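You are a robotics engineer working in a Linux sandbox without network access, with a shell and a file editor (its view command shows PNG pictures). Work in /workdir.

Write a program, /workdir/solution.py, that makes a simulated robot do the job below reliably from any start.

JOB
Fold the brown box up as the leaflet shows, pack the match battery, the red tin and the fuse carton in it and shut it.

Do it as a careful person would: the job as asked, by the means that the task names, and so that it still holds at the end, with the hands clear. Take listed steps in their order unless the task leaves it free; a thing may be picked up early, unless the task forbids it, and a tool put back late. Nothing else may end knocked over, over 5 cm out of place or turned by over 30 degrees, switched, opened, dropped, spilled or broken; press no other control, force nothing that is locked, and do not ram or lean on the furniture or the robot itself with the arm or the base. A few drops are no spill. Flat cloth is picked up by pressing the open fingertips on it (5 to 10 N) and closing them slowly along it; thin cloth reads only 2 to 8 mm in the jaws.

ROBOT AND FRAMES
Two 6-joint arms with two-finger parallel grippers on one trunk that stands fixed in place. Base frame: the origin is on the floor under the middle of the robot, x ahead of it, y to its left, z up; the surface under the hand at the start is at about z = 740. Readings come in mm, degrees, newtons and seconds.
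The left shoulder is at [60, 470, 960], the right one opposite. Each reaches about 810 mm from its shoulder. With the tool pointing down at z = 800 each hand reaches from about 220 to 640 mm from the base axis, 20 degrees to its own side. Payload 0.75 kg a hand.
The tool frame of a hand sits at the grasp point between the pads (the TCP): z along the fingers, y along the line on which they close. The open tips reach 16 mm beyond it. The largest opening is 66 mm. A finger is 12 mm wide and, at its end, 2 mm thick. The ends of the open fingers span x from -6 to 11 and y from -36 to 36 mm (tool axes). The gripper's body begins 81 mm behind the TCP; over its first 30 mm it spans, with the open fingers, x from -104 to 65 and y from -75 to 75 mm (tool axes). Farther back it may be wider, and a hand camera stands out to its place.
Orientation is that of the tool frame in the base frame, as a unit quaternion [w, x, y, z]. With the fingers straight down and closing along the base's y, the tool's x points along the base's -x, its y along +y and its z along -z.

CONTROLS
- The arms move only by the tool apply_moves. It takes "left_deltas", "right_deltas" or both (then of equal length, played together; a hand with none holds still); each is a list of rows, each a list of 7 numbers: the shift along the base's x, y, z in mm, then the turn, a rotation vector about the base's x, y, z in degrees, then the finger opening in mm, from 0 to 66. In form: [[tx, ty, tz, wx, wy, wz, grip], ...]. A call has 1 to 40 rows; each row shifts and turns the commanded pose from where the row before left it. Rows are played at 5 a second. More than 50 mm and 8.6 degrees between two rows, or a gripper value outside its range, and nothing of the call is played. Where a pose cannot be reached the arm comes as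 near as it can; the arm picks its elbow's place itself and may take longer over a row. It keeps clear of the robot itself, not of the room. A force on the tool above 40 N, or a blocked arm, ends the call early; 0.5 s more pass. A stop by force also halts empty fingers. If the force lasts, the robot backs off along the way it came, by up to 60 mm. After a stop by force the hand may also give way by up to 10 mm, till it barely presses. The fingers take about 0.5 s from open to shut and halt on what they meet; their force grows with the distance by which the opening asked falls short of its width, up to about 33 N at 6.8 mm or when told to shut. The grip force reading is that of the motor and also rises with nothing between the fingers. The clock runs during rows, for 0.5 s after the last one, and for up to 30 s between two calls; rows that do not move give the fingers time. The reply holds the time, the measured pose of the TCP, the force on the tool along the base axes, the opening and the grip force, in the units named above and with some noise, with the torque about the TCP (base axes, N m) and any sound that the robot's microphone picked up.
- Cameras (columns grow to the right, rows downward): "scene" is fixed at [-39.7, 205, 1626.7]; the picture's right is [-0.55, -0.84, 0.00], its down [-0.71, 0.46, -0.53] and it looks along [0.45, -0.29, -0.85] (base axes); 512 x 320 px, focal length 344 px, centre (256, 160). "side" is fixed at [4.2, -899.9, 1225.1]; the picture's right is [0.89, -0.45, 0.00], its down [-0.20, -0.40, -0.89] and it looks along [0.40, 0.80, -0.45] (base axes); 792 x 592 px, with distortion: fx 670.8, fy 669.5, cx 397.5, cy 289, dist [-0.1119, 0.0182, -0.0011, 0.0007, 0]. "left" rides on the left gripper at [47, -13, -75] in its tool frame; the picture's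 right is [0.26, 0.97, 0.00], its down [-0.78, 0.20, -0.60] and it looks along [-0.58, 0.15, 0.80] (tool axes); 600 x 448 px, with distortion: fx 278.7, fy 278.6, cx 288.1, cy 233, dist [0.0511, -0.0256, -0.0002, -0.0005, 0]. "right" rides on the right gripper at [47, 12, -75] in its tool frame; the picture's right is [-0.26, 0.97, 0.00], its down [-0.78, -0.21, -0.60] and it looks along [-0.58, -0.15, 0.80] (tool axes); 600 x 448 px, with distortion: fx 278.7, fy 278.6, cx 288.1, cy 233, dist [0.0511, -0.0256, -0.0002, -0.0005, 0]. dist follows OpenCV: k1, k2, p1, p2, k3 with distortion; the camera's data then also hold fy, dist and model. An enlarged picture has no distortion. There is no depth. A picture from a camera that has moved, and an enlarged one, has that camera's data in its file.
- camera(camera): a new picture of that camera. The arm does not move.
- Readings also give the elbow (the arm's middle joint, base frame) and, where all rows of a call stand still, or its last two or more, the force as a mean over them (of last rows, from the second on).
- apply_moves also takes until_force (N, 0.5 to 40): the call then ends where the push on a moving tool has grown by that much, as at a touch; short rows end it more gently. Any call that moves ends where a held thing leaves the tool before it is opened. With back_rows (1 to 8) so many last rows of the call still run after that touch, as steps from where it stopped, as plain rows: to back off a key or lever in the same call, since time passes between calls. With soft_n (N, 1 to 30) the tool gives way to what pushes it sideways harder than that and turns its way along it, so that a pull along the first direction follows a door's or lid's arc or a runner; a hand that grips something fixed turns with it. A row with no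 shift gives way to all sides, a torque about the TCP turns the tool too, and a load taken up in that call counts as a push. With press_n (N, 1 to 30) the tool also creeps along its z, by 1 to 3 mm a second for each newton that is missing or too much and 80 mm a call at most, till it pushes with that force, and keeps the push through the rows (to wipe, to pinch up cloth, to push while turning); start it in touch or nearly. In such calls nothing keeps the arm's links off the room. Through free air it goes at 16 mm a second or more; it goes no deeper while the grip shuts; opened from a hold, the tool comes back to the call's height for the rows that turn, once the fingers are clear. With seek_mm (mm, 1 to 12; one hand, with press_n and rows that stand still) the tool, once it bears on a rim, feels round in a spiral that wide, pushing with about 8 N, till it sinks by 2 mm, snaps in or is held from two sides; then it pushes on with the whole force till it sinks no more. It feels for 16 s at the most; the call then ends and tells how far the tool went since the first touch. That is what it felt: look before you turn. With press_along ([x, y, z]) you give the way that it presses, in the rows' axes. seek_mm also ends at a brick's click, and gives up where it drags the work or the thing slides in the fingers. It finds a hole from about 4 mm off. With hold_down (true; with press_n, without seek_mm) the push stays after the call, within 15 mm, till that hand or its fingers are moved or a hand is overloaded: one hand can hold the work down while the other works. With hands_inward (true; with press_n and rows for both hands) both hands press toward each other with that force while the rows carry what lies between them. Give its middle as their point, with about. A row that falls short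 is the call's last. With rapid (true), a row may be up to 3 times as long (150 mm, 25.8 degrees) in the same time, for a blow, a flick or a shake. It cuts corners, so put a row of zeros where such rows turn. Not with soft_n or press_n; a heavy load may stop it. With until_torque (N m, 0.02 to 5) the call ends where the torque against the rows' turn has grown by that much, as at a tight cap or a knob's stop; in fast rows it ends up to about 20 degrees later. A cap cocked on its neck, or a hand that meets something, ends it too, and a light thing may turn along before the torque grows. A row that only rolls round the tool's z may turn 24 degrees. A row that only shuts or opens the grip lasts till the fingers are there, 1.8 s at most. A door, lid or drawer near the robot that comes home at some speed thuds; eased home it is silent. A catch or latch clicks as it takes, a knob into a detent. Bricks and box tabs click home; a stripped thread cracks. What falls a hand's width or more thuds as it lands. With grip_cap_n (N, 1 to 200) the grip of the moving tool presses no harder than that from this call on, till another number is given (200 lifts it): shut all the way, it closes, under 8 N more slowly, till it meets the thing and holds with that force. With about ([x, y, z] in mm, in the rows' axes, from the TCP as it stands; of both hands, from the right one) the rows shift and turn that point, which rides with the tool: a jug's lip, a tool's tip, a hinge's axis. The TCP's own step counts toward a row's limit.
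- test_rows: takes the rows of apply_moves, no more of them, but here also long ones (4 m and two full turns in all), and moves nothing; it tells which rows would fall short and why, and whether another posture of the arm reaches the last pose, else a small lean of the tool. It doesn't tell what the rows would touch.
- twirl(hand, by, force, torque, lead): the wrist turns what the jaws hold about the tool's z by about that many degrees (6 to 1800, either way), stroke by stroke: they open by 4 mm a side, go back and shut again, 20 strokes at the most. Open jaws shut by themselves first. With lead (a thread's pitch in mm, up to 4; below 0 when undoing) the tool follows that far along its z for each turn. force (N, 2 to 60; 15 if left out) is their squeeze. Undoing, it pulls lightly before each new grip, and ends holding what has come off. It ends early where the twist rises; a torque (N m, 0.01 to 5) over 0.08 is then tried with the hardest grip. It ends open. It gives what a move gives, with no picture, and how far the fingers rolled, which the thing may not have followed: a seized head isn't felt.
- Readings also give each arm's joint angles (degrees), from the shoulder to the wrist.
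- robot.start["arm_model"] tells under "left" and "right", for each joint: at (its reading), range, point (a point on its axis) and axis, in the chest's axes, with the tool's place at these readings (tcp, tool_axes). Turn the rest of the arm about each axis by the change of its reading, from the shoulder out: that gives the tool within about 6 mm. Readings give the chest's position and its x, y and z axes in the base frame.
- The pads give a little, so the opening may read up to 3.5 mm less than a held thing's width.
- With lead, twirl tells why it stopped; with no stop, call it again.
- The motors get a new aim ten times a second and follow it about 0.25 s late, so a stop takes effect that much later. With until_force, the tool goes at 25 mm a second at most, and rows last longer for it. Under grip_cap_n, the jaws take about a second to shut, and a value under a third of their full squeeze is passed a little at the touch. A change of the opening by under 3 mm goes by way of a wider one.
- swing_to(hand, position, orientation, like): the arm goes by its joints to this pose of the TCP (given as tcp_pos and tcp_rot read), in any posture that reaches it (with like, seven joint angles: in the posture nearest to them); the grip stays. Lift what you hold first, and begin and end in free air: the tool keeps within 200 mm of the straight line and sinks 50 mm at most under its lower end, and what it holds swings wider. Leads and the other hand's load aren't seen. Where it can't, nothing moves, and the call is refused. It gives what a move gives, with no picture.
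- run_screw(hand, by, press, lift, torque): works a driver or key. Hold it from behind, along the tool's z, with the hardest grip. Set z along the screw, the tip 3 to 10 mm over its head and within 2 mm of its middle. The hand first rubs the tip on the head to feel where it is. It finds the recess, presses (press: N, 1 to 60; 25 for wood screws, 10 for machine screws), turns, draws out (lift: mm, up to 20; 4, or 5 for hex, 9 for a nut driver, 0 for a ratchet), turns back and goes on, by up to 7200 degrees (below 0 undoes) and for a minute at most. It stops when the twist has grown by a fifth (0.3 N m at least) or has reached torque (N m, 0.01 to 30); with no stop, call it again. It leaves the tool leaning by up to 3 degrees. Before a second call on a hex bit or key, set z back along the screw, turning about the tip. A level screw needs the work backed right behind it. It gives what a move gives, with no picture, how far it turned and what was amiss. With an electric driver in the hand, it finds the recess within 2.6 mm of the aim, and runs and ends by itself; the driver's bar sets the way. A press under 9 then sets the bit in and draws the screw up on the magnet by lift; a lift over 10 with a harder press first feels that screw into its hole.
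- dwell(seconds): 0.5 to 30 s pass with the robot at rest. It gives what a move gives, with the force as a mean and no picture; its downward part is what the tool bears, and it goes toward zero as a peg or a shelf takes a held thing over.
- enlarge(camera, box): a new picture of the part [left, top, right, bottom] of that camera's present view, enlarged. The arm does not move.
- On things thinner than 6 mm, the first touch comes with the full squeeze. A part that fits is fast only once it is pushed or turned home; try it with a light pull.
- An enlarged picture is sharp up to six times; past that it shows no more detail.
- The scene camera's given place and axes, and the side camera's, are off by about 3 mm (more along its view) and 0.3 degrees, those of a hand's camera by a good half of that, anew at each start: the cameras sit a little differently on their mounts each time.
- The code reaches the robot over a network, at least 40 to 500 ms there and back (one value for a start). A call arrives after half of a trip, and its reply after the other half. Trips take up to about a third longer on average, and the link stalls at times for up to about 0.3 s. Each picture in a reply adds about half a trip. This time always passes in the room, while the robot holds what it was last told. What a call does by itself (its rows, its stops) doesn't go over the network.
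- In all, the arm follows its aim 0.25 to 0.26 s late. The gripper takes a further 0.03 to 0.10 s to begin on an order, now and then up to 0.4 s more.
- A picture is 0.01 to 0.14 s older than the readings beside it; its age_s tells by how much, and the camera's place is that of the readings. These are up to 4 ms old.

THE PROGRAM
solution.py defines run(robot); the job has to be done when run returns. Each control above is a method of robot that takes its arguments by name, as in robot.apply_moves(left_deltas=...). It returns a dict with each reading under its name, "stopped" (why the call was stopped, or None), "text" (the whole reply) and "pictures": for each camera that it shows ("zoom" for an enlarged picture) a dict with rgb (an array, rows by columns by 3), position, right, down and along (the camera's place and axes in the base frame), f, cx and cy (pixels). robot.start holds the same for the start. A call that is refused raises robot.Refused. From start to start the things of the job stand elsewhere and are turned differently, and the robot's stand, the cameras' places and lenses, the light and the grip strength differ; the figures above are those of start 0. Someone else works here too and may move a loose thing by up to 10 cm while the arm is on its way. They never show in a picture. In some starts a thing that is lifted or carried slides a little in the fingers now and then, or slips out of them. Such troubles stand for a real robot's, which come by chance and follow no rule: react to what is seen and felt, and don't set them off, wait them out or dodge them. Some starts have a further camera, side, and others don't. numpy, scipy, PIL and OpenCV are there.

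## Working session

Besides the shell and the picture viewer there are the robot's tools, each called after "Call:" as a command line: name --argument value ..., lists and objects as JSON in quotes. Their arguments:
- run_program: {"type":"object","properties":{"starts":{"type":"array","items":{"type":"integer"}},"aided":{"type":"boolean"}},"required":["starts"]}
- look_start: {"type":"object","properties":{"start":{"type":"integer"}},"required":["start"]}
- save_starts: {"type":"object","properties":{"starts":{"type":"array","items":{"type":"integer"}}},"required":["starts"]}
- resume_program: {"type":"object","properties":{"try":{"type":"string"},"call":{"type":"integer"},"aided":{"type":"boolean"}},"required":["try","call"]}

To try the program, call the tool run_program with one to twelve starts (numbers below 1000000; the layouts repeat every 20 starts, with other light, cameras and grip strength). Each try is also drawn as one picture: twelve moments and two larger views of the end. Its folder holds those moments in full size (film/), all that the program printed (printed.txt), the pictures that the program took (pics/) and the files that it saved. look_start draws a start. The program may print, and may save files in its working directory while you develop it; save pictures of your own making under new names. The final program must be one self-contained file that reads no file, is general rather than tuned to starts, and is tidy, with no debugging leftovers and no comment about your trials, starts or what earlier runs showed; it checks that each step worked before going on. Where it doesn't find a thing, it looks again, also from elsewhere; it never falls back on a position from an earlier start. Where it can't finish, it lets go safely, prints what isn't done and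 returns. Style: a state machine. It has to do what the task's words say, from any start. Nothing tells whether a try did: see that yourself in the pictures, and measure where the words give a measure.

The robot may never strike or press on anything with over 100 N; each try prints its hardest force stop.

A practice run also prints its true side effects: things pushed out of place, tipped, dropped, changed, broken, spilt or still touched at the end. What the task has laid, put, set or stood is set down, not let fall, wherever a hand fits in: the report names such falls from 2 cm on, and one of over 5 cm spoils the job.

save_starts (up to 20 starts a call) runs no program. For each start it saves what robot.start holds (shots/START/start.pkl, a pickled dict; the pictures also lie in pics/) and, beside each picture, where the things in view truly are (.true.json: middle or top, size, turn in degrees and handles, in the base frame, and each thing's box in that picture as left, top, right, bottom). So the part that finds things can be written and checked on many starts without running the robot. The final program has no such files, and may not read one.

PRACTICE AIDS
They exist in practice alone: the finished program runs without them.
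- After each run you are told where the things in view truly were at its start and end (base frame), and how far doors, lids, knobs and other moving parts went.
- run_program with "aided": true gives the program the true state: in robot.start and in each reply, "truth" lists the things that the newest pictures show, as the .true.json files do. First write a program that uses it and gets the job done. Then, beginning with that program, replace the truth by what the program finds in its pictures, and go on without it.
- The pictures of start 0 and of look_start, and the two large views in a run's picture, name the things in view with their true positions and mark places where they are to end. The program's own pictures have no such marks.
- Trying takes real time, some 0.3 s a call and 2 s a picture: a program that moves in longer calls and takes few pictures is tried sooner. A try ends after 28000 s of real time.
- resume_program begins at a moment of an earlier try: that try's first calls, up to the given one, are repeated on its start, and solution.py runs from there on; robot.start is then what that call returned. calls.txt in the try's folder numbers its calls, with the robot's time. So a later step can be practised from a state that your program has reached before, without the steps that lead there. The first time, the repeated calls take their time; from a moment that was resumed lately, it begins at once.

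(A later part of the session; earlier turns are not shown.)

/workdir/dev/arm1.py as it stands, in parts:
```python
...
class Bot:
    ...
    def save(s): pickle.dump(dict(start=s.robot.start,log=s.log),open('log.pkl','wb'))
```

Call:
run_program --starts '[41,42]' --aided false

```text
start 41: the program ran to its end; ended at 943 s after 605 calls; force stops 0; side effects: none; picture: runs/091_start41/film.png
truly, at the start (base frame, mm): brown box middle [462.0, -164.0, 741.0], turned 178.0 degrees; match battery middle [319.0, 148.0, 749.0], turned -50.0 degrees; brown box inside top [462.0, -165.0, 743.0], turned 178.0 degrees; red tin middle [488.0, 269.0, 751.0], turned -146.0 degrees; fuse carton middle [520.0, 76.0, 750.0], turned -30.0 degrees; brown box right side middle [335.0, -159.0, 741.0], turned to 0.0 degrees (shut 90.0, open 0.0); brown box right front ear middle [338.0, -47.0, 741.0], turned to -0.0 degrees (shut 90.0, open 0.0); brown box front wall middle [465.0, -51.0, 741.0], turned to -0.0 degrees (shut 90.0, open 0.0); brown box right back ear middle [331.0, -271.0, 741.0], turned to 0.0 degrees (shut 90.0, open 0.0); brown box back wall middle [458.0, -276.0, 741.0], turned to -0.0 degrees (shut 90.0, open 0.0); brown box wall top middle [466.0, -22.0, 741.0], turned to -0.0 degrees (shut 90.0, open 0.0); brown box inner wall middle [467.0, 6.0, 741.0], turned to -0.0 degrees (shut 90.0, open 0.0); brown box left side middle [589.0, -168.0, 741.0], turned to 0.0 degrees (shut 90.0, open 0.0); brown box left front ear middle [592.0, -55.0, 741.0], turned to -0.0 degrees (shut 90.0, open 0.0); brown box left back ear middle [585.0, -279.0, 741.0], turned to 0.0 degrees (shut 90.0, open 0.0); brown box right lid wing middle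 [338.0, -382.0, 741.0], turned to 0.0 degrees (shut 90.0, open 0.0)
truly, at the end (base frame, mm): brown box middle [346.0, 63.0, 741.0], turned -172.0 degrees; brown box wall top middle [334.0, 146.0, 793.0], turned to 90.4 degrees (shut 90.0, open 0.0); brown box front wall middle [334.0, 149.0, 767.0], turned to 89.4 degrees (shut 90.0, open 0.0); brown box inner wall middle [335.0, 142.0, 767.0], turned to 88.8 degrees (shut 90.0, open 0.0); brown box right front ear middle [262.0, 136.0, 767.0], turned to 89.6 degrees (shut 90.0, open 0.0); brown box lid flap middle [335.0, 137.0, 769.0], turned to 86.6 degrees (shut 90.0, open 0.0); brown box lid middle [347.0, 56.0, 792.0], turned to 93.1 degrees (shut 90.0, open 0.0); brown box right lid wing middle [251.0, 46.0, 772.0], turned to 92.1 degrees (shut 90.0, open 0.0); brown box right side middle [245.0, 49.0, 767.0], turned to 89.5 degrees (shut 90.0, open 0.0); brown box left lid wing middle [441.0, 72.0, 772.0], turned to 92.8 degrees (shut 90.0, open 0.0); brown box left side middle [446.0, 77.0, 767.0], turned to 89.7 degrees (shut 90.0, open 0.0); brown box right back ear middle [285.0, -30.0, 767.0], turned to 89.4 degrees (shut 90.0, open 0.0); brown box back wall middle [358.0, -24.0, 767.0], turned to 87.6 degrees (shut 90.0, open 0.0)
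truly, parts that move: brown box right side turns from 90 (shut) to 0 (open) degrees: 0 at the start, 0 to 145.2 on the way, 89.5 at the end; brown box right front ear turns from 90 (shut) to 0 (open) degrees: -0 at the start, -17.1 to 161 on the way, 89.6 at the end; brown box front wall turns from 90 (shut) to 0 (open) degrees: -0 at the start, -2.8 to 90.9 on the way, 89.4 at the end; brown box right back ear turns from 90 (shut) to 0 (open) degrees: 0 at the start, -17.3 to 161.6 on the way, 89.4 at the end; brown box back wall turns from 90 (shut) to 0 (open) degrees: -0 at the start, -1.6 to 90.5 on the way, 87.6 at the end; brown box wall top turns from 90 (shut) to 0 (open) degrees: -0 at the start, -1 to 92.7 on the way, 90.4 at the end; brown box inner wall turns from 90 (shut) to 0 (open) degrees: -0 at the start, -0.1 to 122.5 on the way, 88.8 at the end; brown box left side turns from 90 (shut) to 0 (open) degrees: 0 at the start, 0 to 144.1 on the way, 89.7 at the end
At 0 s: find the blank
At 52 s: make room for folding
At 103 s: make room for folding
At 124 s: make room for folding
At 124 s: raise the far side wall
At 197 s: raise the near side wall
At 284 s: turn the four ears in
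At 394 s: crease the inner wall
At 461 s: roll the front wall over and lock it
At 556 s: raise the far wing
At 626 s: raise the near wing
At 711 s: raise the flap
At 766 s: pack the battery, the tin and the carton
At 804 s: pack the battery, the tin and the carton
At 821 s: pack the battery, the tin and the carton
At 838 s: pack the battery, the tin and the carton
At 853 s: shut the lid
The box is folded, packed and shut.

start 42: the program ran to its end; ended at 1136 s after 600 calls; force stops 1, the hardest at 40 N; side effects: none; picture: runs/091_start42/film.png
truly, at the start (base frame, mm): brown box middle [322.0, -166.0, 741.0], turned 169.0 degrees; match battery middle [558.0, 130.0, 749.0], turned -164.0 degrees; brown box inside top [322.0, -168.0, 743.0], turned 169.0 degrees; red tin middle [435.0, 80.0, 751.0], turned 169.0 degrees; fuse carton middle [427.0, 231.0, 750.0], turned -15.0 degrees; brown box inner wall middle [354.0, 0.0, 741.0], turned to -0.0 degrees (shut 90.0, open 0.0); brown box wall top middle [349.0, -28.0, 741.0], turned to -0.0 degrees (shut 90.0, open 0.0); brown box front wall middle [343.0, -56.0, 741.0], turned to -0.0 degrees (shut 90.0, open 0.0); brown box right front ear middle [218.0, -32.0, 741.0], turned to -0.0 degrees (shut 90.0, open 0.0); brown box right side middle [197.0, -143.0, 741.0], turned to 0.0 degrees (shut 90.0, open 0.0); brown box left side middle [447.0, -190.0, 741.0], turned to 0.0 degrees (shut 90.0, open 0.0); brown box left front ear middle [468.0, -80.0, 741.0], turned to -0.0 degrees (shut 90.0, open 0.0); brown box back wall middle [301.0, -277.0, 741.0], turned to -0.0 degrees (shut 90.0, open 0.0); brown box right back ear middle [177.0, -252.0, 741.0], turned to 0.0 degrees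 (shut 90.0, open 0.0); brown box left back ear middle [426.0, -300.0, 741.0], turned to 0.0 degrees (shut 90.0, open 0.0); brown box lid middle [281.0, -382.0, 741.0], turned to 0.0 degrees (shut 90.0, open 0.0)
truly, at the end (base frame, mm): brown box middle [344.0, 51.0, 741.0], turned -172.0 degrees; match battery middle [353.0, 13.0, 752.0], turned -82.0 degrees; brown box inside top [344.0, 49.0, 743.0], turned -172.0 degrees; red tin middle [301.0, 69.0, 754.0], turned 169.0 degrees; fuse carton middle [379.0, 79.0, 753.0], turned 7.0 degrees; brown box wall top middle [332.0, 134.0, 793.0], turned to 87.6 degrees (shut 90.0, open 0.0); brown box front wall middle [332.0, 137.0, 767.0], turned to 89.4 degrees (shut 90.0, open 0.0); brown box inner wall middle [333.0, 130.0, 768.0], turned to 91.6 degrees (shut 90.0, open 0.0); brown box lid flap middle [334.0, 125.0, 771.0], turned to 87.3 degrees (shut 90.0, open 0.0); brown box right front ear middle [261.0, 124.0, 767.0], turned to 89.6 degrees (shut 90.0, open 0.0); brown box left front ear middle [404.0, 143.0, 767.0], turned to 89.6 degrees (shut 90.0, open 0.0); brown box lid middle [345.0, 44.0, 792.0], turned to 92.4 degrees (shut 90.0, open 0.0); brown box right lid wing middle [249.0, 34.0, 773.0], turned to 93.2 degrees (shut 90.0, open 0.0); brown box right side middle [243.0, 37.0, 767.0], turned to 89.3 degrees (shut 90.0, open 0.0); brown box left lid wing middle [439.0, 60.0, 773.0], turned to 92.8 degrees (shut 90.0, open 0.0); brown box left side middle [444.0, 65.0, 767.0], turned to 89.7 degrees (shut 90.0, open 0.0)
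truly, parts that move: brown box inner wall turns from 90 (shut) to 0 (open) degrees: -0 at the start, -0 to 121.9 on the way, 91.6 at the end; brown box wall top turns from 90 (shut) to 0 (open) degrees: -0 at the start, -0.7 to 89.9 on the way, 87.6 at the end; brown box front wall turns from 90 (shut) to 0 (open) degrees: -0 at the start, -5.5 to 91.8 on the way, 89.4 at the end; brown box right front ear turns from 90 (shut) to 0 (open) degrees: -0 at the start, -2.5 to 160.6 on the way, 89.6 at the end; brown box right side turns from 90 (shut) to 0 (open) degrees: 0 at the start, 0 to 129.7 on the way, 89.3 at the end; brown box left side turns from 90 (shut) to 0 (open) degrees: 0 at the start, 0 to 131.3 on the way, 89.7 at the end; brown box left front ear turns from 90 (shut) to 0 (open) degrees: -0 at the start, -1.9 to 161.9 on the way, 89.6 at the end; brown box back wall turns from 90 (shut) to 0 (open) degrees: -0 at the start, -1.4 to 90.5 on the way, 87.6 at the end
At 0 s: find the blank
At 64 s: make room for folding
At 120 s: make room for folding
At 142 s: make room for folding
At 166 s: make room for folding
At 166 s: raise the far side wall
At 248 s: raise the near side wall
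At 350 s: turn the four ears in
At 481 s: crease the inner wall
At 553 s: roll the front wall over and lock it
At 669 s: raise the far wing
At 759 s: raise the near wing
At 864 s: raise the flap
At 936 s: pack the battery, the tin and the carton
At 970 s: pack the battery, the tin and the carton
At 992 s: pack the battery, the tin and the carton
At 1014 s: pack the battery, the tin and the carton
At 1034 s: shut the lid
The box is folded, packed and shut.
```

```bash
cd /workdir; ls runs/091_start41 runs/091_start42; cat runs/091_start41/printed.txt | tail -5
```

```text
runs/091_start41:
calls.txt
film
film.png
pics
printed.txt
solution.py

runs/091_start42:
calls.txt
film
film.png
pics
printed.txt
solution.py
At 804 s: pack the battery, the tin and the carton
At 821 s: pack the battery, the tin and the carton
At 838 s: pack the battery, the tin and the carton
At 853 s: shut the lid
The box is folded, packed and shut.
```

View /workdir/runs/091_start41/film.png

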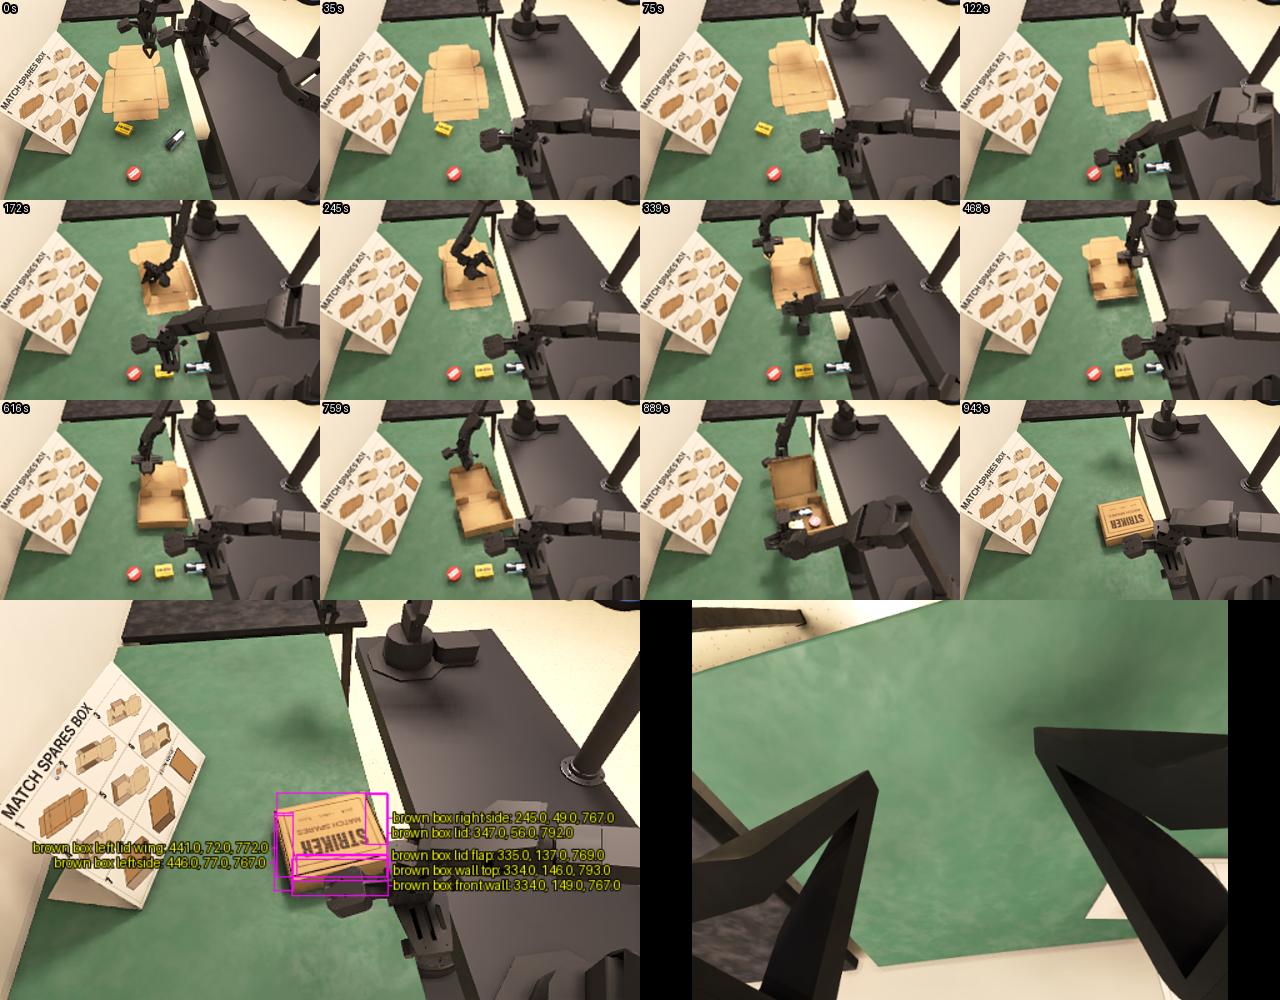

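View /workdir/runs/091_start42/film.png

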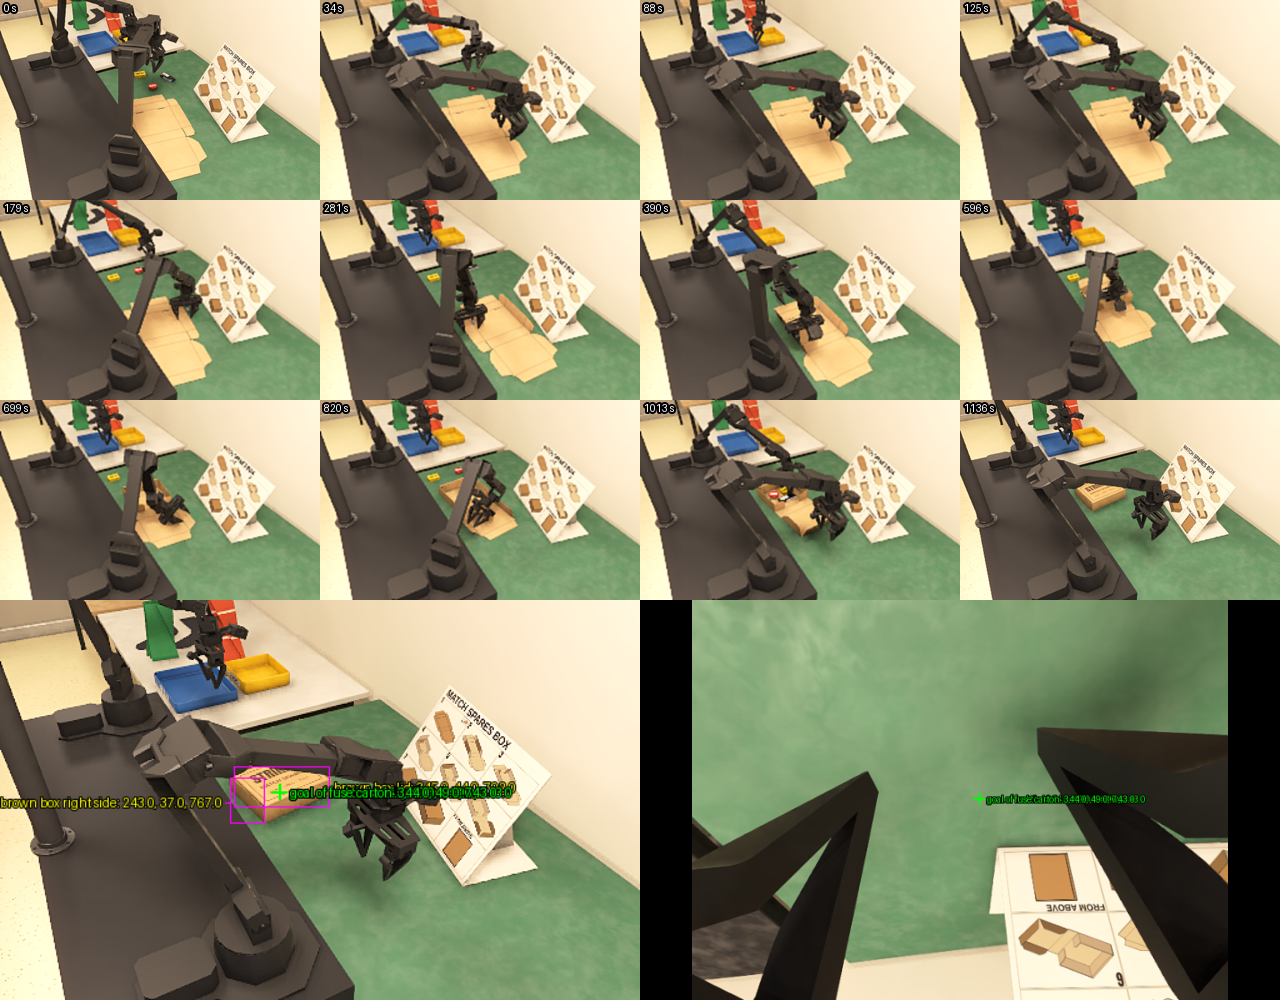

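Call:
run_program --starts '[43,56,50,44]' --aided false

```text
start 43: the program ran to its end; ended at 1140 s after 621 calls; force stops 2, the hardest at 43 N; side effects: none; picture: runs/092_start43/film.png
truly, at the start (base frame, mm): brown box middle [385.0, -55.0, 741.0], turned 163.0 degrees; match battery middle [336.0, 195.0, 749.0], turned 171.0 degrees; brown box inside top [385.0, -56.0, 743.0], turned 163.0 degrees; red tin middle [445.0, 331.0, 751.0], turned -166.0 degrees; fuse carton middle [617.0, 95.0, 750.0], turned -134.0 degrees; brown box right side middle [264.0, -17.0, 741.0], turned to 0.0 degrees (shut 90.0, open 0.0); brown box back wall middle [352.0, -162.0, 741.0], turned to -0.0 degrees (shut 90.0, open 0.0); brown box front wall middle [418.0, 52.0, 741.0], turned to -0.0 degrees (shut 90.0, open 0.0); brown box right back ear middle [231.0, -124.0, 741.0], turned to 0.0 degrees (shut 90.0, open 0.0); brown box right front ear middle [297.0, 90.0, 741.0], turned to -0.0 degrees (shut 90.0, open 0.0); brown box wall top middle [427.0, 80.0, 741.0], turned to -0.0 degrees (shut 90.0, open 0.0); brown box left side middle [507.0, -92.0, 741.0], turned to 0.0 degrees (shut 90.0, open 0.0); brown box inner wall middle [435.0, 107.0, 741.0], turned to -0.0 degrees (shut 90.0, open 0.0); brown box left back ear middle [473.0, -199.0, 741.0], turned to 0.0 degrees (shut 90.0, open 0.0); brown box left front ear middle [540.0, 15.0, 741.0], turned to -0.0 degrees (shut 90.0, open 0.0); brown box lid middle [320.0, -264.0, 741.0], turned to 0.0 degrees (shut 90.0, open 0.0)
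truly, at the end (base frame, mm): brown box middle [350.0, 65.0, 741.0], turned -173.0 degrees; match battery middle [357.0, 27.0, 752.0], turned 98.0 degrees; brown box inside top [350.0, 63.0, 743.0], turned -173.0 degrees; red tin middle [307.0, 80.0, 754.0], turned -166.0 degrees; fuse carton middle [386.0, 90.0, 753.0], turned -172.0 degrees; brown box wall top middle [340.0, 147.0, 793.0], turned to 79.8 degrees (shut 90.0, open 0.0); brown box front wall middle [339.0, 151.0, 767.0], turned to 89.5 degrees (shut 90.0, open 0.0); brown box right front ear middle [268.0, 138.0, 767.0], turned to 89.6 degrees (shut 90.0, open 0.0); brown box inner wall middle [340.0, 144.0, 769.0], turned to 99.3 degrees (shut 90.0, open 0.0); brown box lid flap middle [341.0, 140.0, 769.0], turned to 89.4 degrees (shut 90.0, open 0.0); brown box left front ear middle [412.0, 156.0, 767.0], turned to 89.6 degrees (shut 90.0, open 0.0); brown box lid middle [351.0, 60.0, 791.0], turned to 90.8 degrees (shut 90.0, open 0.0); brown box right lid wing middle [255.0, 51.0, 772.0], turned to 93.3 degrees (shut 90.0, open 0.0); brown box right side middle [249.0, 52.0, 767.0], turned to 89.3 degrees (shut 90.0, open 0.0); brown box left lid wing middle [445.0, 75.0, 772.0], turned to 94.7 degrees (shut 90.0, open 0.0); brown box left side middle [451.0, 77.0, 767.0], turned to 89.4 degrees (shut 90.0, open 0.0)
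truly, parts that move: brown box right side turns from 90 (shut) to 0 (open) degrees: 0 at the start, 0 to 146.8 on the way, 89.3 at the end; brown box back wall turns from 90 (shut) to 0 (open) degrees: -0 at the start, -1.5 to 90.5 on the way, 89.9 at the end; brown box front wall turns from 90 (shut) to 0 (open) degrees: -0 at the start, -4.6 to 91.6 on the way, 89.5 at the end; brown box right back ear turns from 90 (shut) to 0 (open) degrees: 0 at the start, -25.8 to 160.7 on the way, 89.6 at the end; brown box right front ear turns from 90 (shut) to 0 (open) degrees: -0 at the start, -25.7 to 161.1 on the way, 89.6 at the end; brown box wall top turns from 90 (shut) to 0 (open) degrees: -0 at the start, -0.8 to 82 on the way, 79.8 at the end; brown box left side turns from 90 (shut) to 0 (open) degrees: 0 at the start, 0 to 142.9 on the way, 89.4 at the end; brown box inner wall turns from 90 (shut) to 0 (open) degrees: -0 at the start, -0 to 121.8 on the way, 99.3 at the end
At 0 s: find the blank
At 63 s: make room for folding
At 128 s: make room for folding
At 150 s: make room for folding
At 172 s: make room for folding
At 172 s: raise the far side wall
At 265 s: raise the near side wall
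At 367 s: turn the four ears in
At 492 s: crease the inner wall
At 568 s: roll the front wall over and lock it
At 678 s: raise the far wing
At 762 s: raise the near wing
At 865 s: raise the flap
At 937 s: pack the battery, the tin and the carton
At 981 s: pack the battery, the tin and the carton
At 1002 s: pack the battery, the tin and the carton
At 1024 s: pack the battery, the tin and the carton
At 1042 s: shut the lid
The box is folded, packed and shut.

start 56: the program ran to its end; ended at 1165 s after 661 calls; force stops 0; side effects: none; picture: runs/092_start56/film.png
truly, at the start (base frame, mm): brown box middle [486.0, -243.0, 741.0], turned -180.0 degrees; match battery middle [323.0, 105.0, 749.0], turned 88.0 degrees; brown box inside top [486.0, -245.0, 743.0], turned -180.0 degrees; red tin middle [508.0, 18.0, 751.0], turned 37.0 degrees; fuse carton middle [536.0, 133.0, 750.0], turned 169.0 degrees; brown box right side middle [359.0, -244.0, 741.0], turned to 0.0 degrees (shut 90.0, open 0.0); brown box right front ear middle [359.0, -131.0, 741.0], turned to -0.0 degrees (shut 90.0, open 0.0); brown box inner wall middle [486.0, -74.0, 741.0], turned to -0.0 degrees (shut 90.0, open 0.0); brown box right back ear middle [360.0, -355.0, 741.0], turned to 0.0 degrees (shut 90.0, open 0.0); brown box wall top middle [486.0, -102.0, 741.0], turned to -0.0 degrees (shut 90.0, open 0.0); brown box front wall middle [486.0, -131.0, 741.0], turned to -0.0 degrees (shut 90.0, open 0.0); brown box back wall middle [487.0, -356.0, 741.0], turned to -0.0 degrees (shut 90.0, open 0.0); brown box right lid wing middle [370.0, -466.0, 741.0], turned to 0.0 degrees (shut 90.0, open 0.0); brown box left side middle [614.0, -243.0, 741.0],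 turned to 0.0 degrees (shut 90.0, open 0.0); brown box lid middle [487.0, -463.0, 741.0], turned to 0.0 degrees (shut 90.0, open 0.0); brown box left front ear middle [613.0, -131.0, 741.0], turned to -0.0 degrees (shut 90.0, open 0.0)
truly, at the end (base frame, mm): brown box middle [352.0, 52.0, 741.0], turned -172.0 degrees; match battery middle [359.0, 18.0, 752.0], turned 99.0 degrees; brown box inside top [353.0, 51.0, 743.0], turned -172.0 degrees; red tin middle [309.0, 67.0, 754.0], turned 37.0 degrees; fuse carton middle [387.0, 79.0, 753.0], turned -171.0 degrees; brown box wall top middle [340.0, 135.0, 793.0], turned to 80.7 degrees (shut 90.0, open 0.0); brown box front wall middle [340.0, 138.0, 767.0], turned to 89.5 degrees (shut 90.0, open 0.0); brown box inner wall middle [341.0, 131.0, 769.0], turned to 98.4 degrees (shut 90.0, open 0.0); brown box right front ear middle [269.0, 124.0, 767.0], turned to 89.6 degrees (shut 90.0, open 0.0); brown box lid flap middle [342.0, 127.0, 772.0], turned to 87.3 degrees (shut 90.0, open 0.0); brown box left front ear middle [412.0, 146.0, 767.0], turned to 89.6 degrees (shut 90.0, open 0.0); brown box lid middle [353.0, 45.0, 793.0], turned to 92.4 degrees (shut 90.0, open 0.0); brown box right lid wing middle [258.0, 35.0, 773.0], turned to 93.9 degrees (shut 90.0, open 0.0); brown box right side middle [252.0, 38.0, 767.0], turned to 89.3 degrees (shut 90.0, open 0.0); brown box left lid wing middle [448.0, 63.0, 773.0], turned to 93.9 degrees (shut 90.0, open 0.0); brown box left side middle [453.0, 67.0, 767.0], turned to 89.8 degrees (shut 90.0, open 0.0)
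truly, parts that move: brown box right side turns from 90 (shut) to 0 (open) degrees: 0 at the start, 0 to 146 on the way, 89.3 at the end; brown box right front ear turns from 90 (shut) to 0 (open) degrees: -0 at the start, -18.6 to 161.4 on the way, 89.6 at the end; brown box inner wall turns from 90 (shut) to 0 (open) degrees: -0 at the start, -0.1 to 122.2 on the way, 98.4 at the end; brown box right back ear turns from 90 (shut) to 0 (open) degrees: 0 at the start, -18.7 to 160.1 on the way, 89.4 at the end; brown box wall top turns from 90 (shut) to 0 (open) degrees: -0 at the start, -0.9 to 82.7 on the way, 80.7 at the end; brown box front wall turns from 90 (shut) to 0 (open) degrees: -0 at the start, -2.4 to 90.8 on the way, 89.5 at the end; brown box back wall turns from 90 (shut) to 0 (open) degrees: -0 at the start, -1.7 to 90.5 on the way, 87.5 at the end; brown box right lid wing turns from 90 (shut) to 0 (open) degrees: 0 at the start, 0 to 172 on the way, 93.9 at the end
At 0 s: find the blank
At 56 s: make room for folding
At 116 s: make room for folding
At 136 s: make room for folding
At 153 s: make room for folding
At 173 s: make room for folding
At 173 s: raise the far side wall
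At 239 s: raise the far side wall
At 308 s: raise the near side wall
At 401 s: turn the four ears in
At 525 s: crease the inner wall
At 604 s: roll the front wall over and lock it
At 721 s: raise the far wing
At 800 s: raise the near wing
At 900 s: raise the flap
At 976 s: pack the battery, the tin and the carton
At 1006 s: pack the battery, the tin and the carton
At 1027 s: pack the battery, the tin and the carton
At 1049 s: pack the battery, the tin and the carton
At 1068 s: shut the lid
The box is folded, packed and shut.

start 50: the program ran to its end; ended at 900 s after 585 calls; force stops 2, the hardest at 44 N; side effects: none; picture: runs/092_start50/film.png
truly, at the start (base frame, mm): brown box middle [350.0, -61.0, 741.0], turned -161.0 degrees; match battery middle [272.0, 212.0, 749.0], turned -79.0 degrees; brown box inside top [351.0, -62.0, 743.0], turned -161.0 degrees; red tin middle [384.0, 270.0, 751.0], turned 26.0 degrees; fuse carton middle [525.0, 226.0, 750.0], turned -41.0 degrees; brown box front wall middle [314.0, 46.0, 741.0], turned to -0.0 degrees (shut 90.0, open 0.0); brown box back wall middle [386.0, -167.0, 741.0], turned to -0.0 degrees (shut 90.0, open 0.0); brown box right side middle [230.0, -101.0, 741.0], turned to 0.0 degrees (shut 90.0, open 0.0); brown box left side middle [471.0, -20.0, 741.0], turned to 0.0 degrees (shut 90.0, open 0.0); brown box wall top middle [305.0, 73.0, 741.0], turned to -0.0 degrees (shut 90.0, open 0.0); brown box inner wall middle [296.0, 100.0, 741.0], turned to -0.0 degrees (shut 90.0, open 0.0); brown box right front ear middle [194.0, 5.0, 741.0], turned to -0.0 degrees (shut 90.0, open 0.0); brown box left front ear middle [435.0, 87.0, 741.0], turned to -0.0 degrees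 (shut 90.0, open 0.0); brown box right back ear middle [266.0, -207.0, 741.0], turned to 0.0 degrees (shut 90.0, open 0.0); brown box left back ear middle [507.0, -126.0, 741.0], turned to 0.0 degrees (shut 90.0, open 0.0); brown box lid middle [421.0, -268.0, 741.0], turned to 0.0 degrees (shut 90.0, open 0.0)
truly, at the end (base frame, mm): brown box middle [353.0, 60.0, 741.0], turned -173.0 degrees; match battery middle [361.0, 24.0, 752.0], turned -83.0 degrees; brown box inside top [353.0, 58.0, 743.0], turned -173.0 degrees; red tin middle [311.0, 76.0, 754.0], turned 26.0 degrees; fuse carton middle [391.0, 88.0, 753.0], turned 9.0 degrees; brown box wall top middle [342.0, 142.0, 793.0], turned to 77.4 degrees (shut 90.0, open 0.0); brown box front wall middle [342.0, 146.0, 767.0], turned to 89.6 degrees (shut 90.0, open 0.0); brown box inner wall middle [343.0, 139.0, 769.0], turned to 101.6 degrees (shut 90.0, open 0.0); brown box right front ear middle [270.0, 133.0, 767.0], turned to 89.6 degrees (shut 90.0, open 0.0); brown box lid flap middle [343.0, 135.0, 765.0], turned to 87.3 degrees (shut 90.0, open 0.0); brown box left front ear middle [414.0, 151.0, 767.0], turned to 89.6 degrees (shut 90.0, open 0.0); brown box lid middle [353.0, 54.0, 789.0], turned to 92.8 degrees (shut 90.0, open 0.0); brown box right side middle [252.0, 47.0, 767.0], turned to 89.6 degrees (shut 90.0, open 0.0); brown box right lid wing middle [258.0, 45.0, 769.0], turned to 93.4 degrees (shut 90.0, open 0.0); brown box left side middle [454.0, 72.0, 767.0], turned to 89.5 degrees (shut 90.0, open 0.0); brown box right back ear middle [291.0, -32.0, 767.0], turned to 89.6 degrees (shut 90.0, open 0.0)
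truly, parts that move: brown box front wall turns from 90 (shut) to 0 (open) degrees: -0 at the start, -4.4 to 92.3 on the way, 89.6 at the end; brown box back wall turns from 90 (shut) to 0 (open) degrees: -0 at the start, -1.2 to 90.5 on the way, 89.4 at the end; brown box right side turns from 90 (shut) to 0 (open) degrees: 0 at the start, 0 to 146.1 on the way, 89.6 at the end; brown box left side turns from 90 (shut) to 0 (open) degrees: 0 at the start, 0 to 140 on the way, 89.5 at the end; brown box wall top turns from 90 (shut) to 0 (open) degrees: -0 at the start, -0.8 to 79.1 on the way, 77.4 at the end; brown box inner wall turns from 90 (shut) to 0 (open) degrees: -0 at the start, -0.1 to 123.4 on the way, 101.6 at the end; brown box right front ear turns from 90 (shut) to 0 (open) degrees: -0 at the start, -19.3 to 160.7 on the way, 89.6 at the end; brown box left front ear turns from 90 (shut) to 0 (open) degrees: -0 at the start, -7 to 163.1 on the way, 89.6 at the end
At 0 s: find the blank
At 49 s: make room for folding
At 93 s: make room for folding
At 111 s: make room for folding
At 111 s: raise the far side wall
At 182 s: raise the near side wall
At 261 s: turn the four ears in
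At 368 s: crease the inner wall
At 433 s: roll the front wall over and lock it
At 524 s: raise the far wing
At 591 s: raise the near wing
At 677 s: raise the flap
At 730 s: pack the battery, the tin and the carton
At 768 s: pack the battery, the tin and the carton
At 784 s: pack the battery, the tin and the carton
At 802 s: pack the battery, the tin and the carton
At 817 s: shut the lid
The box is folded, packed and shut.

start 44: the program ran to its end; ended at 1238 s after 728 calls; force stops 3, the hardest at 40 N; side effects: none; picture: runs/092_start44/film.png
truly, at the start (base frame, mm): brown box middle [363.0, -121.0, 741.0], turned 158.0 degrees; match battery middle [261.0, 126.0, 749.0], turned -57.0 degrees; brown box inside top [363.0, -122.0, 743.0], turned 158.0 degrees; red tin middle [470.0, 124.0, 751.0], turned 22.0 degrees; fuse carton middle [563.0, 92.0, 750.0], turned 99.0 degrees; brown box back wall middle [321.0, -225.0, 741.0], turned to -0.0 degrees (shut 90.0, open 0.0); brown box right side middle [246.0, -73.0, 741.0], turned to 0.0 degrees (shut 90.0, open 0.0); brown box right back ear middle [203.0, -176.0, 741.0], turned to 0.0 degrees (shut 90.0, open 0.0); brown box front wall middle [406.0, -17.0, 741.0], turned to -0.0 degrees (shut 90.0, open 0.0); brown box left side middle [481.0, -169.0, 741.0], turned to 0.0 degrees (shut 90.0, open 0.0); brown box left back ear middle [438.0, -272.0, 741.0], turned to 0.0 degrees (shut 90.0, open 0.0); brown box right front ear middle [288.0, 31.0, 741.0], turned to -0.0 degrees (shut 90.0, open 0.0); brown box wall top middle [417.0, 10.0, 741.0], turned to -0.0 degrees (shut 90.0, open 0.0); brown box lid middle [280.0, -324.0, 741.0], turned to 0.0 degrees (shut 90.0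, open 0.0); brown box inner wall middle [428.0, 36.0, 741.0], turned to -0.0 degrees (shut 90.0, open 0.0); brown box right lid wing middle [171.0, -282.0, 741.0], turned to 0.0 degrees (shut 90.0, open 0.0)
truly, at the end (base frame, mm): brown box middle [353.0, 39.0, 741.0], turned -172.0 degrees; match battery middle [356.0, 4.0, 752.0], turned -81.0 degrees; brown box inside top [353.0, 37.0, 743.0], turned -172.0 degrees; red tin middle [309.0, 58.0, 754.0], turned 21.0 degrees; fuse carton middle [386.0, 69.0, 753.0], turned -171.0 degrees; brown box wall top middle [340.0, 121.0, 793.0], turned to 80.6 degrees (shut 90.0, open 0.0); brown box front wall middle [340.0, 125.0, 767.0], turned to 89.5 degrees (shut 90.0, open 0.0); brown box inner wall middle [341.0, 118.0, 769.0], turned to 98.5 degrees (shut 90.0, open 0.0); brown box lid flap middle [342.0, 113.0, 774.0], turned to 87.9 degrees (shut 90.0, open 0.0); brown box right front ear middle [269.0, 111.0, 767.0], turned to 89.6 degrees (shut 90.0, open 0.0); brown box left front ear middle [412.0, 132.0, 767.0], turned to 89.6 degrees (shut 90.0, open 0.0); brown box lid middle [354.0, 32.0, 794.0], turned to 91.6 degrees (shut 90.0, open 0.0); brown box right lid wing middle [258.0, 21.0, 774.0], turned to 92.8 degrees (shut 90.0, open 0.0); brown box right side middle [252.0, 24.0, 767.0], turned to 89.5 degrees (shut 90.0, open 0.0); brown box left lid wing middle [448.0, 49.0, 774.0], turned to 93.0 degrees (shut 90.0, open 0.0); brown box left side middle [453.0, 54.0, 767.0], turned to 89.5 degrees (shut 90.0, open 0.0)
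truly, parts that move: brown box back wall turns from 90 (shut) to 0 (open) degrees: -0 at the start, -1.9 to 90.5 on the way, 87.5 at the end; brown box right side turns from 90 (shut) to 0 (open) degrees: 0 at the start, 0 to 146.8 on the way, 89.5 at the end; brown box right back ear turns from 90 (shut) to 0 (open) degrees: 0 at the start, -8.2 to 161.5 on the way, 89.4 at the end; brown box front wall turns from 90 (shut) to 0 (open) degrees: -0 at the start, -3.4 to 93 on the way, 89.5 at the end; brown box left side turns from 90 (shut) to 0 (open) degrees: 0 at the start, 0 to 144 on the way, 89.5 at the end; brown box left back ear turns from 90 (shut) to 0 (open) degrees: 0 at the start, -13.9 to 161.6 on the way, 89.4 at the end; brown box right front ear turns from 90 (shut) to 0 (open) degrees: -0 at the start, -20.8 to 159.4 on the way, 89.6 at the end; brown box wall top turns from 90 (shut) to 0 (open) degrees: -0 at the start, -1.3 to 83 on the way, 80.6 at the end
At 0 s: find the blank
At 62 s: make room for folding
At 124 s: make room for folding
At 146 s: make room for folding
At 161 s: make room for folding
At 182 s: make room for folding
At 182 s: raise the far side wall
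At 266 s: raise the near side wall
At 365 s: turn the four ears in
At 483 s: crease the inner wall
At 557 s: roll the front wall over and lock it
At 641 s: roll the front wall over and lock it
At 724 s: roll the front wall over and lock it
At 816 s: raise the far wing
At 891 s: raise the near wing
At 988 s: raise the flap
At 1058 s: pack the battery, the tin and the carton
At 1088 s: pack the battery, the tin and the carton
At 1107 s: pack the battery, the tin and the carton
At 1128 s: pack the battery, the tin and the carton
At 1146 s: shut the lid
The box is folded, packed and shut.
```

```bash
cd /workdir; python3 - <<'E'
from PIL import Image
ims=[Image.open(f'runs/092_start{s}/film.png') for s in (43,56,50,44)]
print([i.size for i in ims])
W=Image.new('RGB',(1280,4*400))
for k,i in enumerate(ims):
    W.paste(i.crop((640,400,1280,600)).resize((640,200)),(640,k*400))
    W.paste(i.crop((0,400,640,600)).resize((640,200)),(640,k*400+200))
    W.paste(i.crop((0,600,640,1000)),(0,k*400))
W.save('my/a.png')
E
grep -n "click\|thud\|crack" runs/092_start*/calls.txt runs/091_start*/calls.txt | cut -c1-220 | head -40; head -5 runs/092_start44/calls.txt
```

```text
[(1280, 1000), (1280, 1000), (1280, 1000), (1280, 1000)]
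1 0.3 s camera
2 0.6 s camera
3 1.1 s camera
4 1.5 s camera
5 5.7 s apply_moves
```

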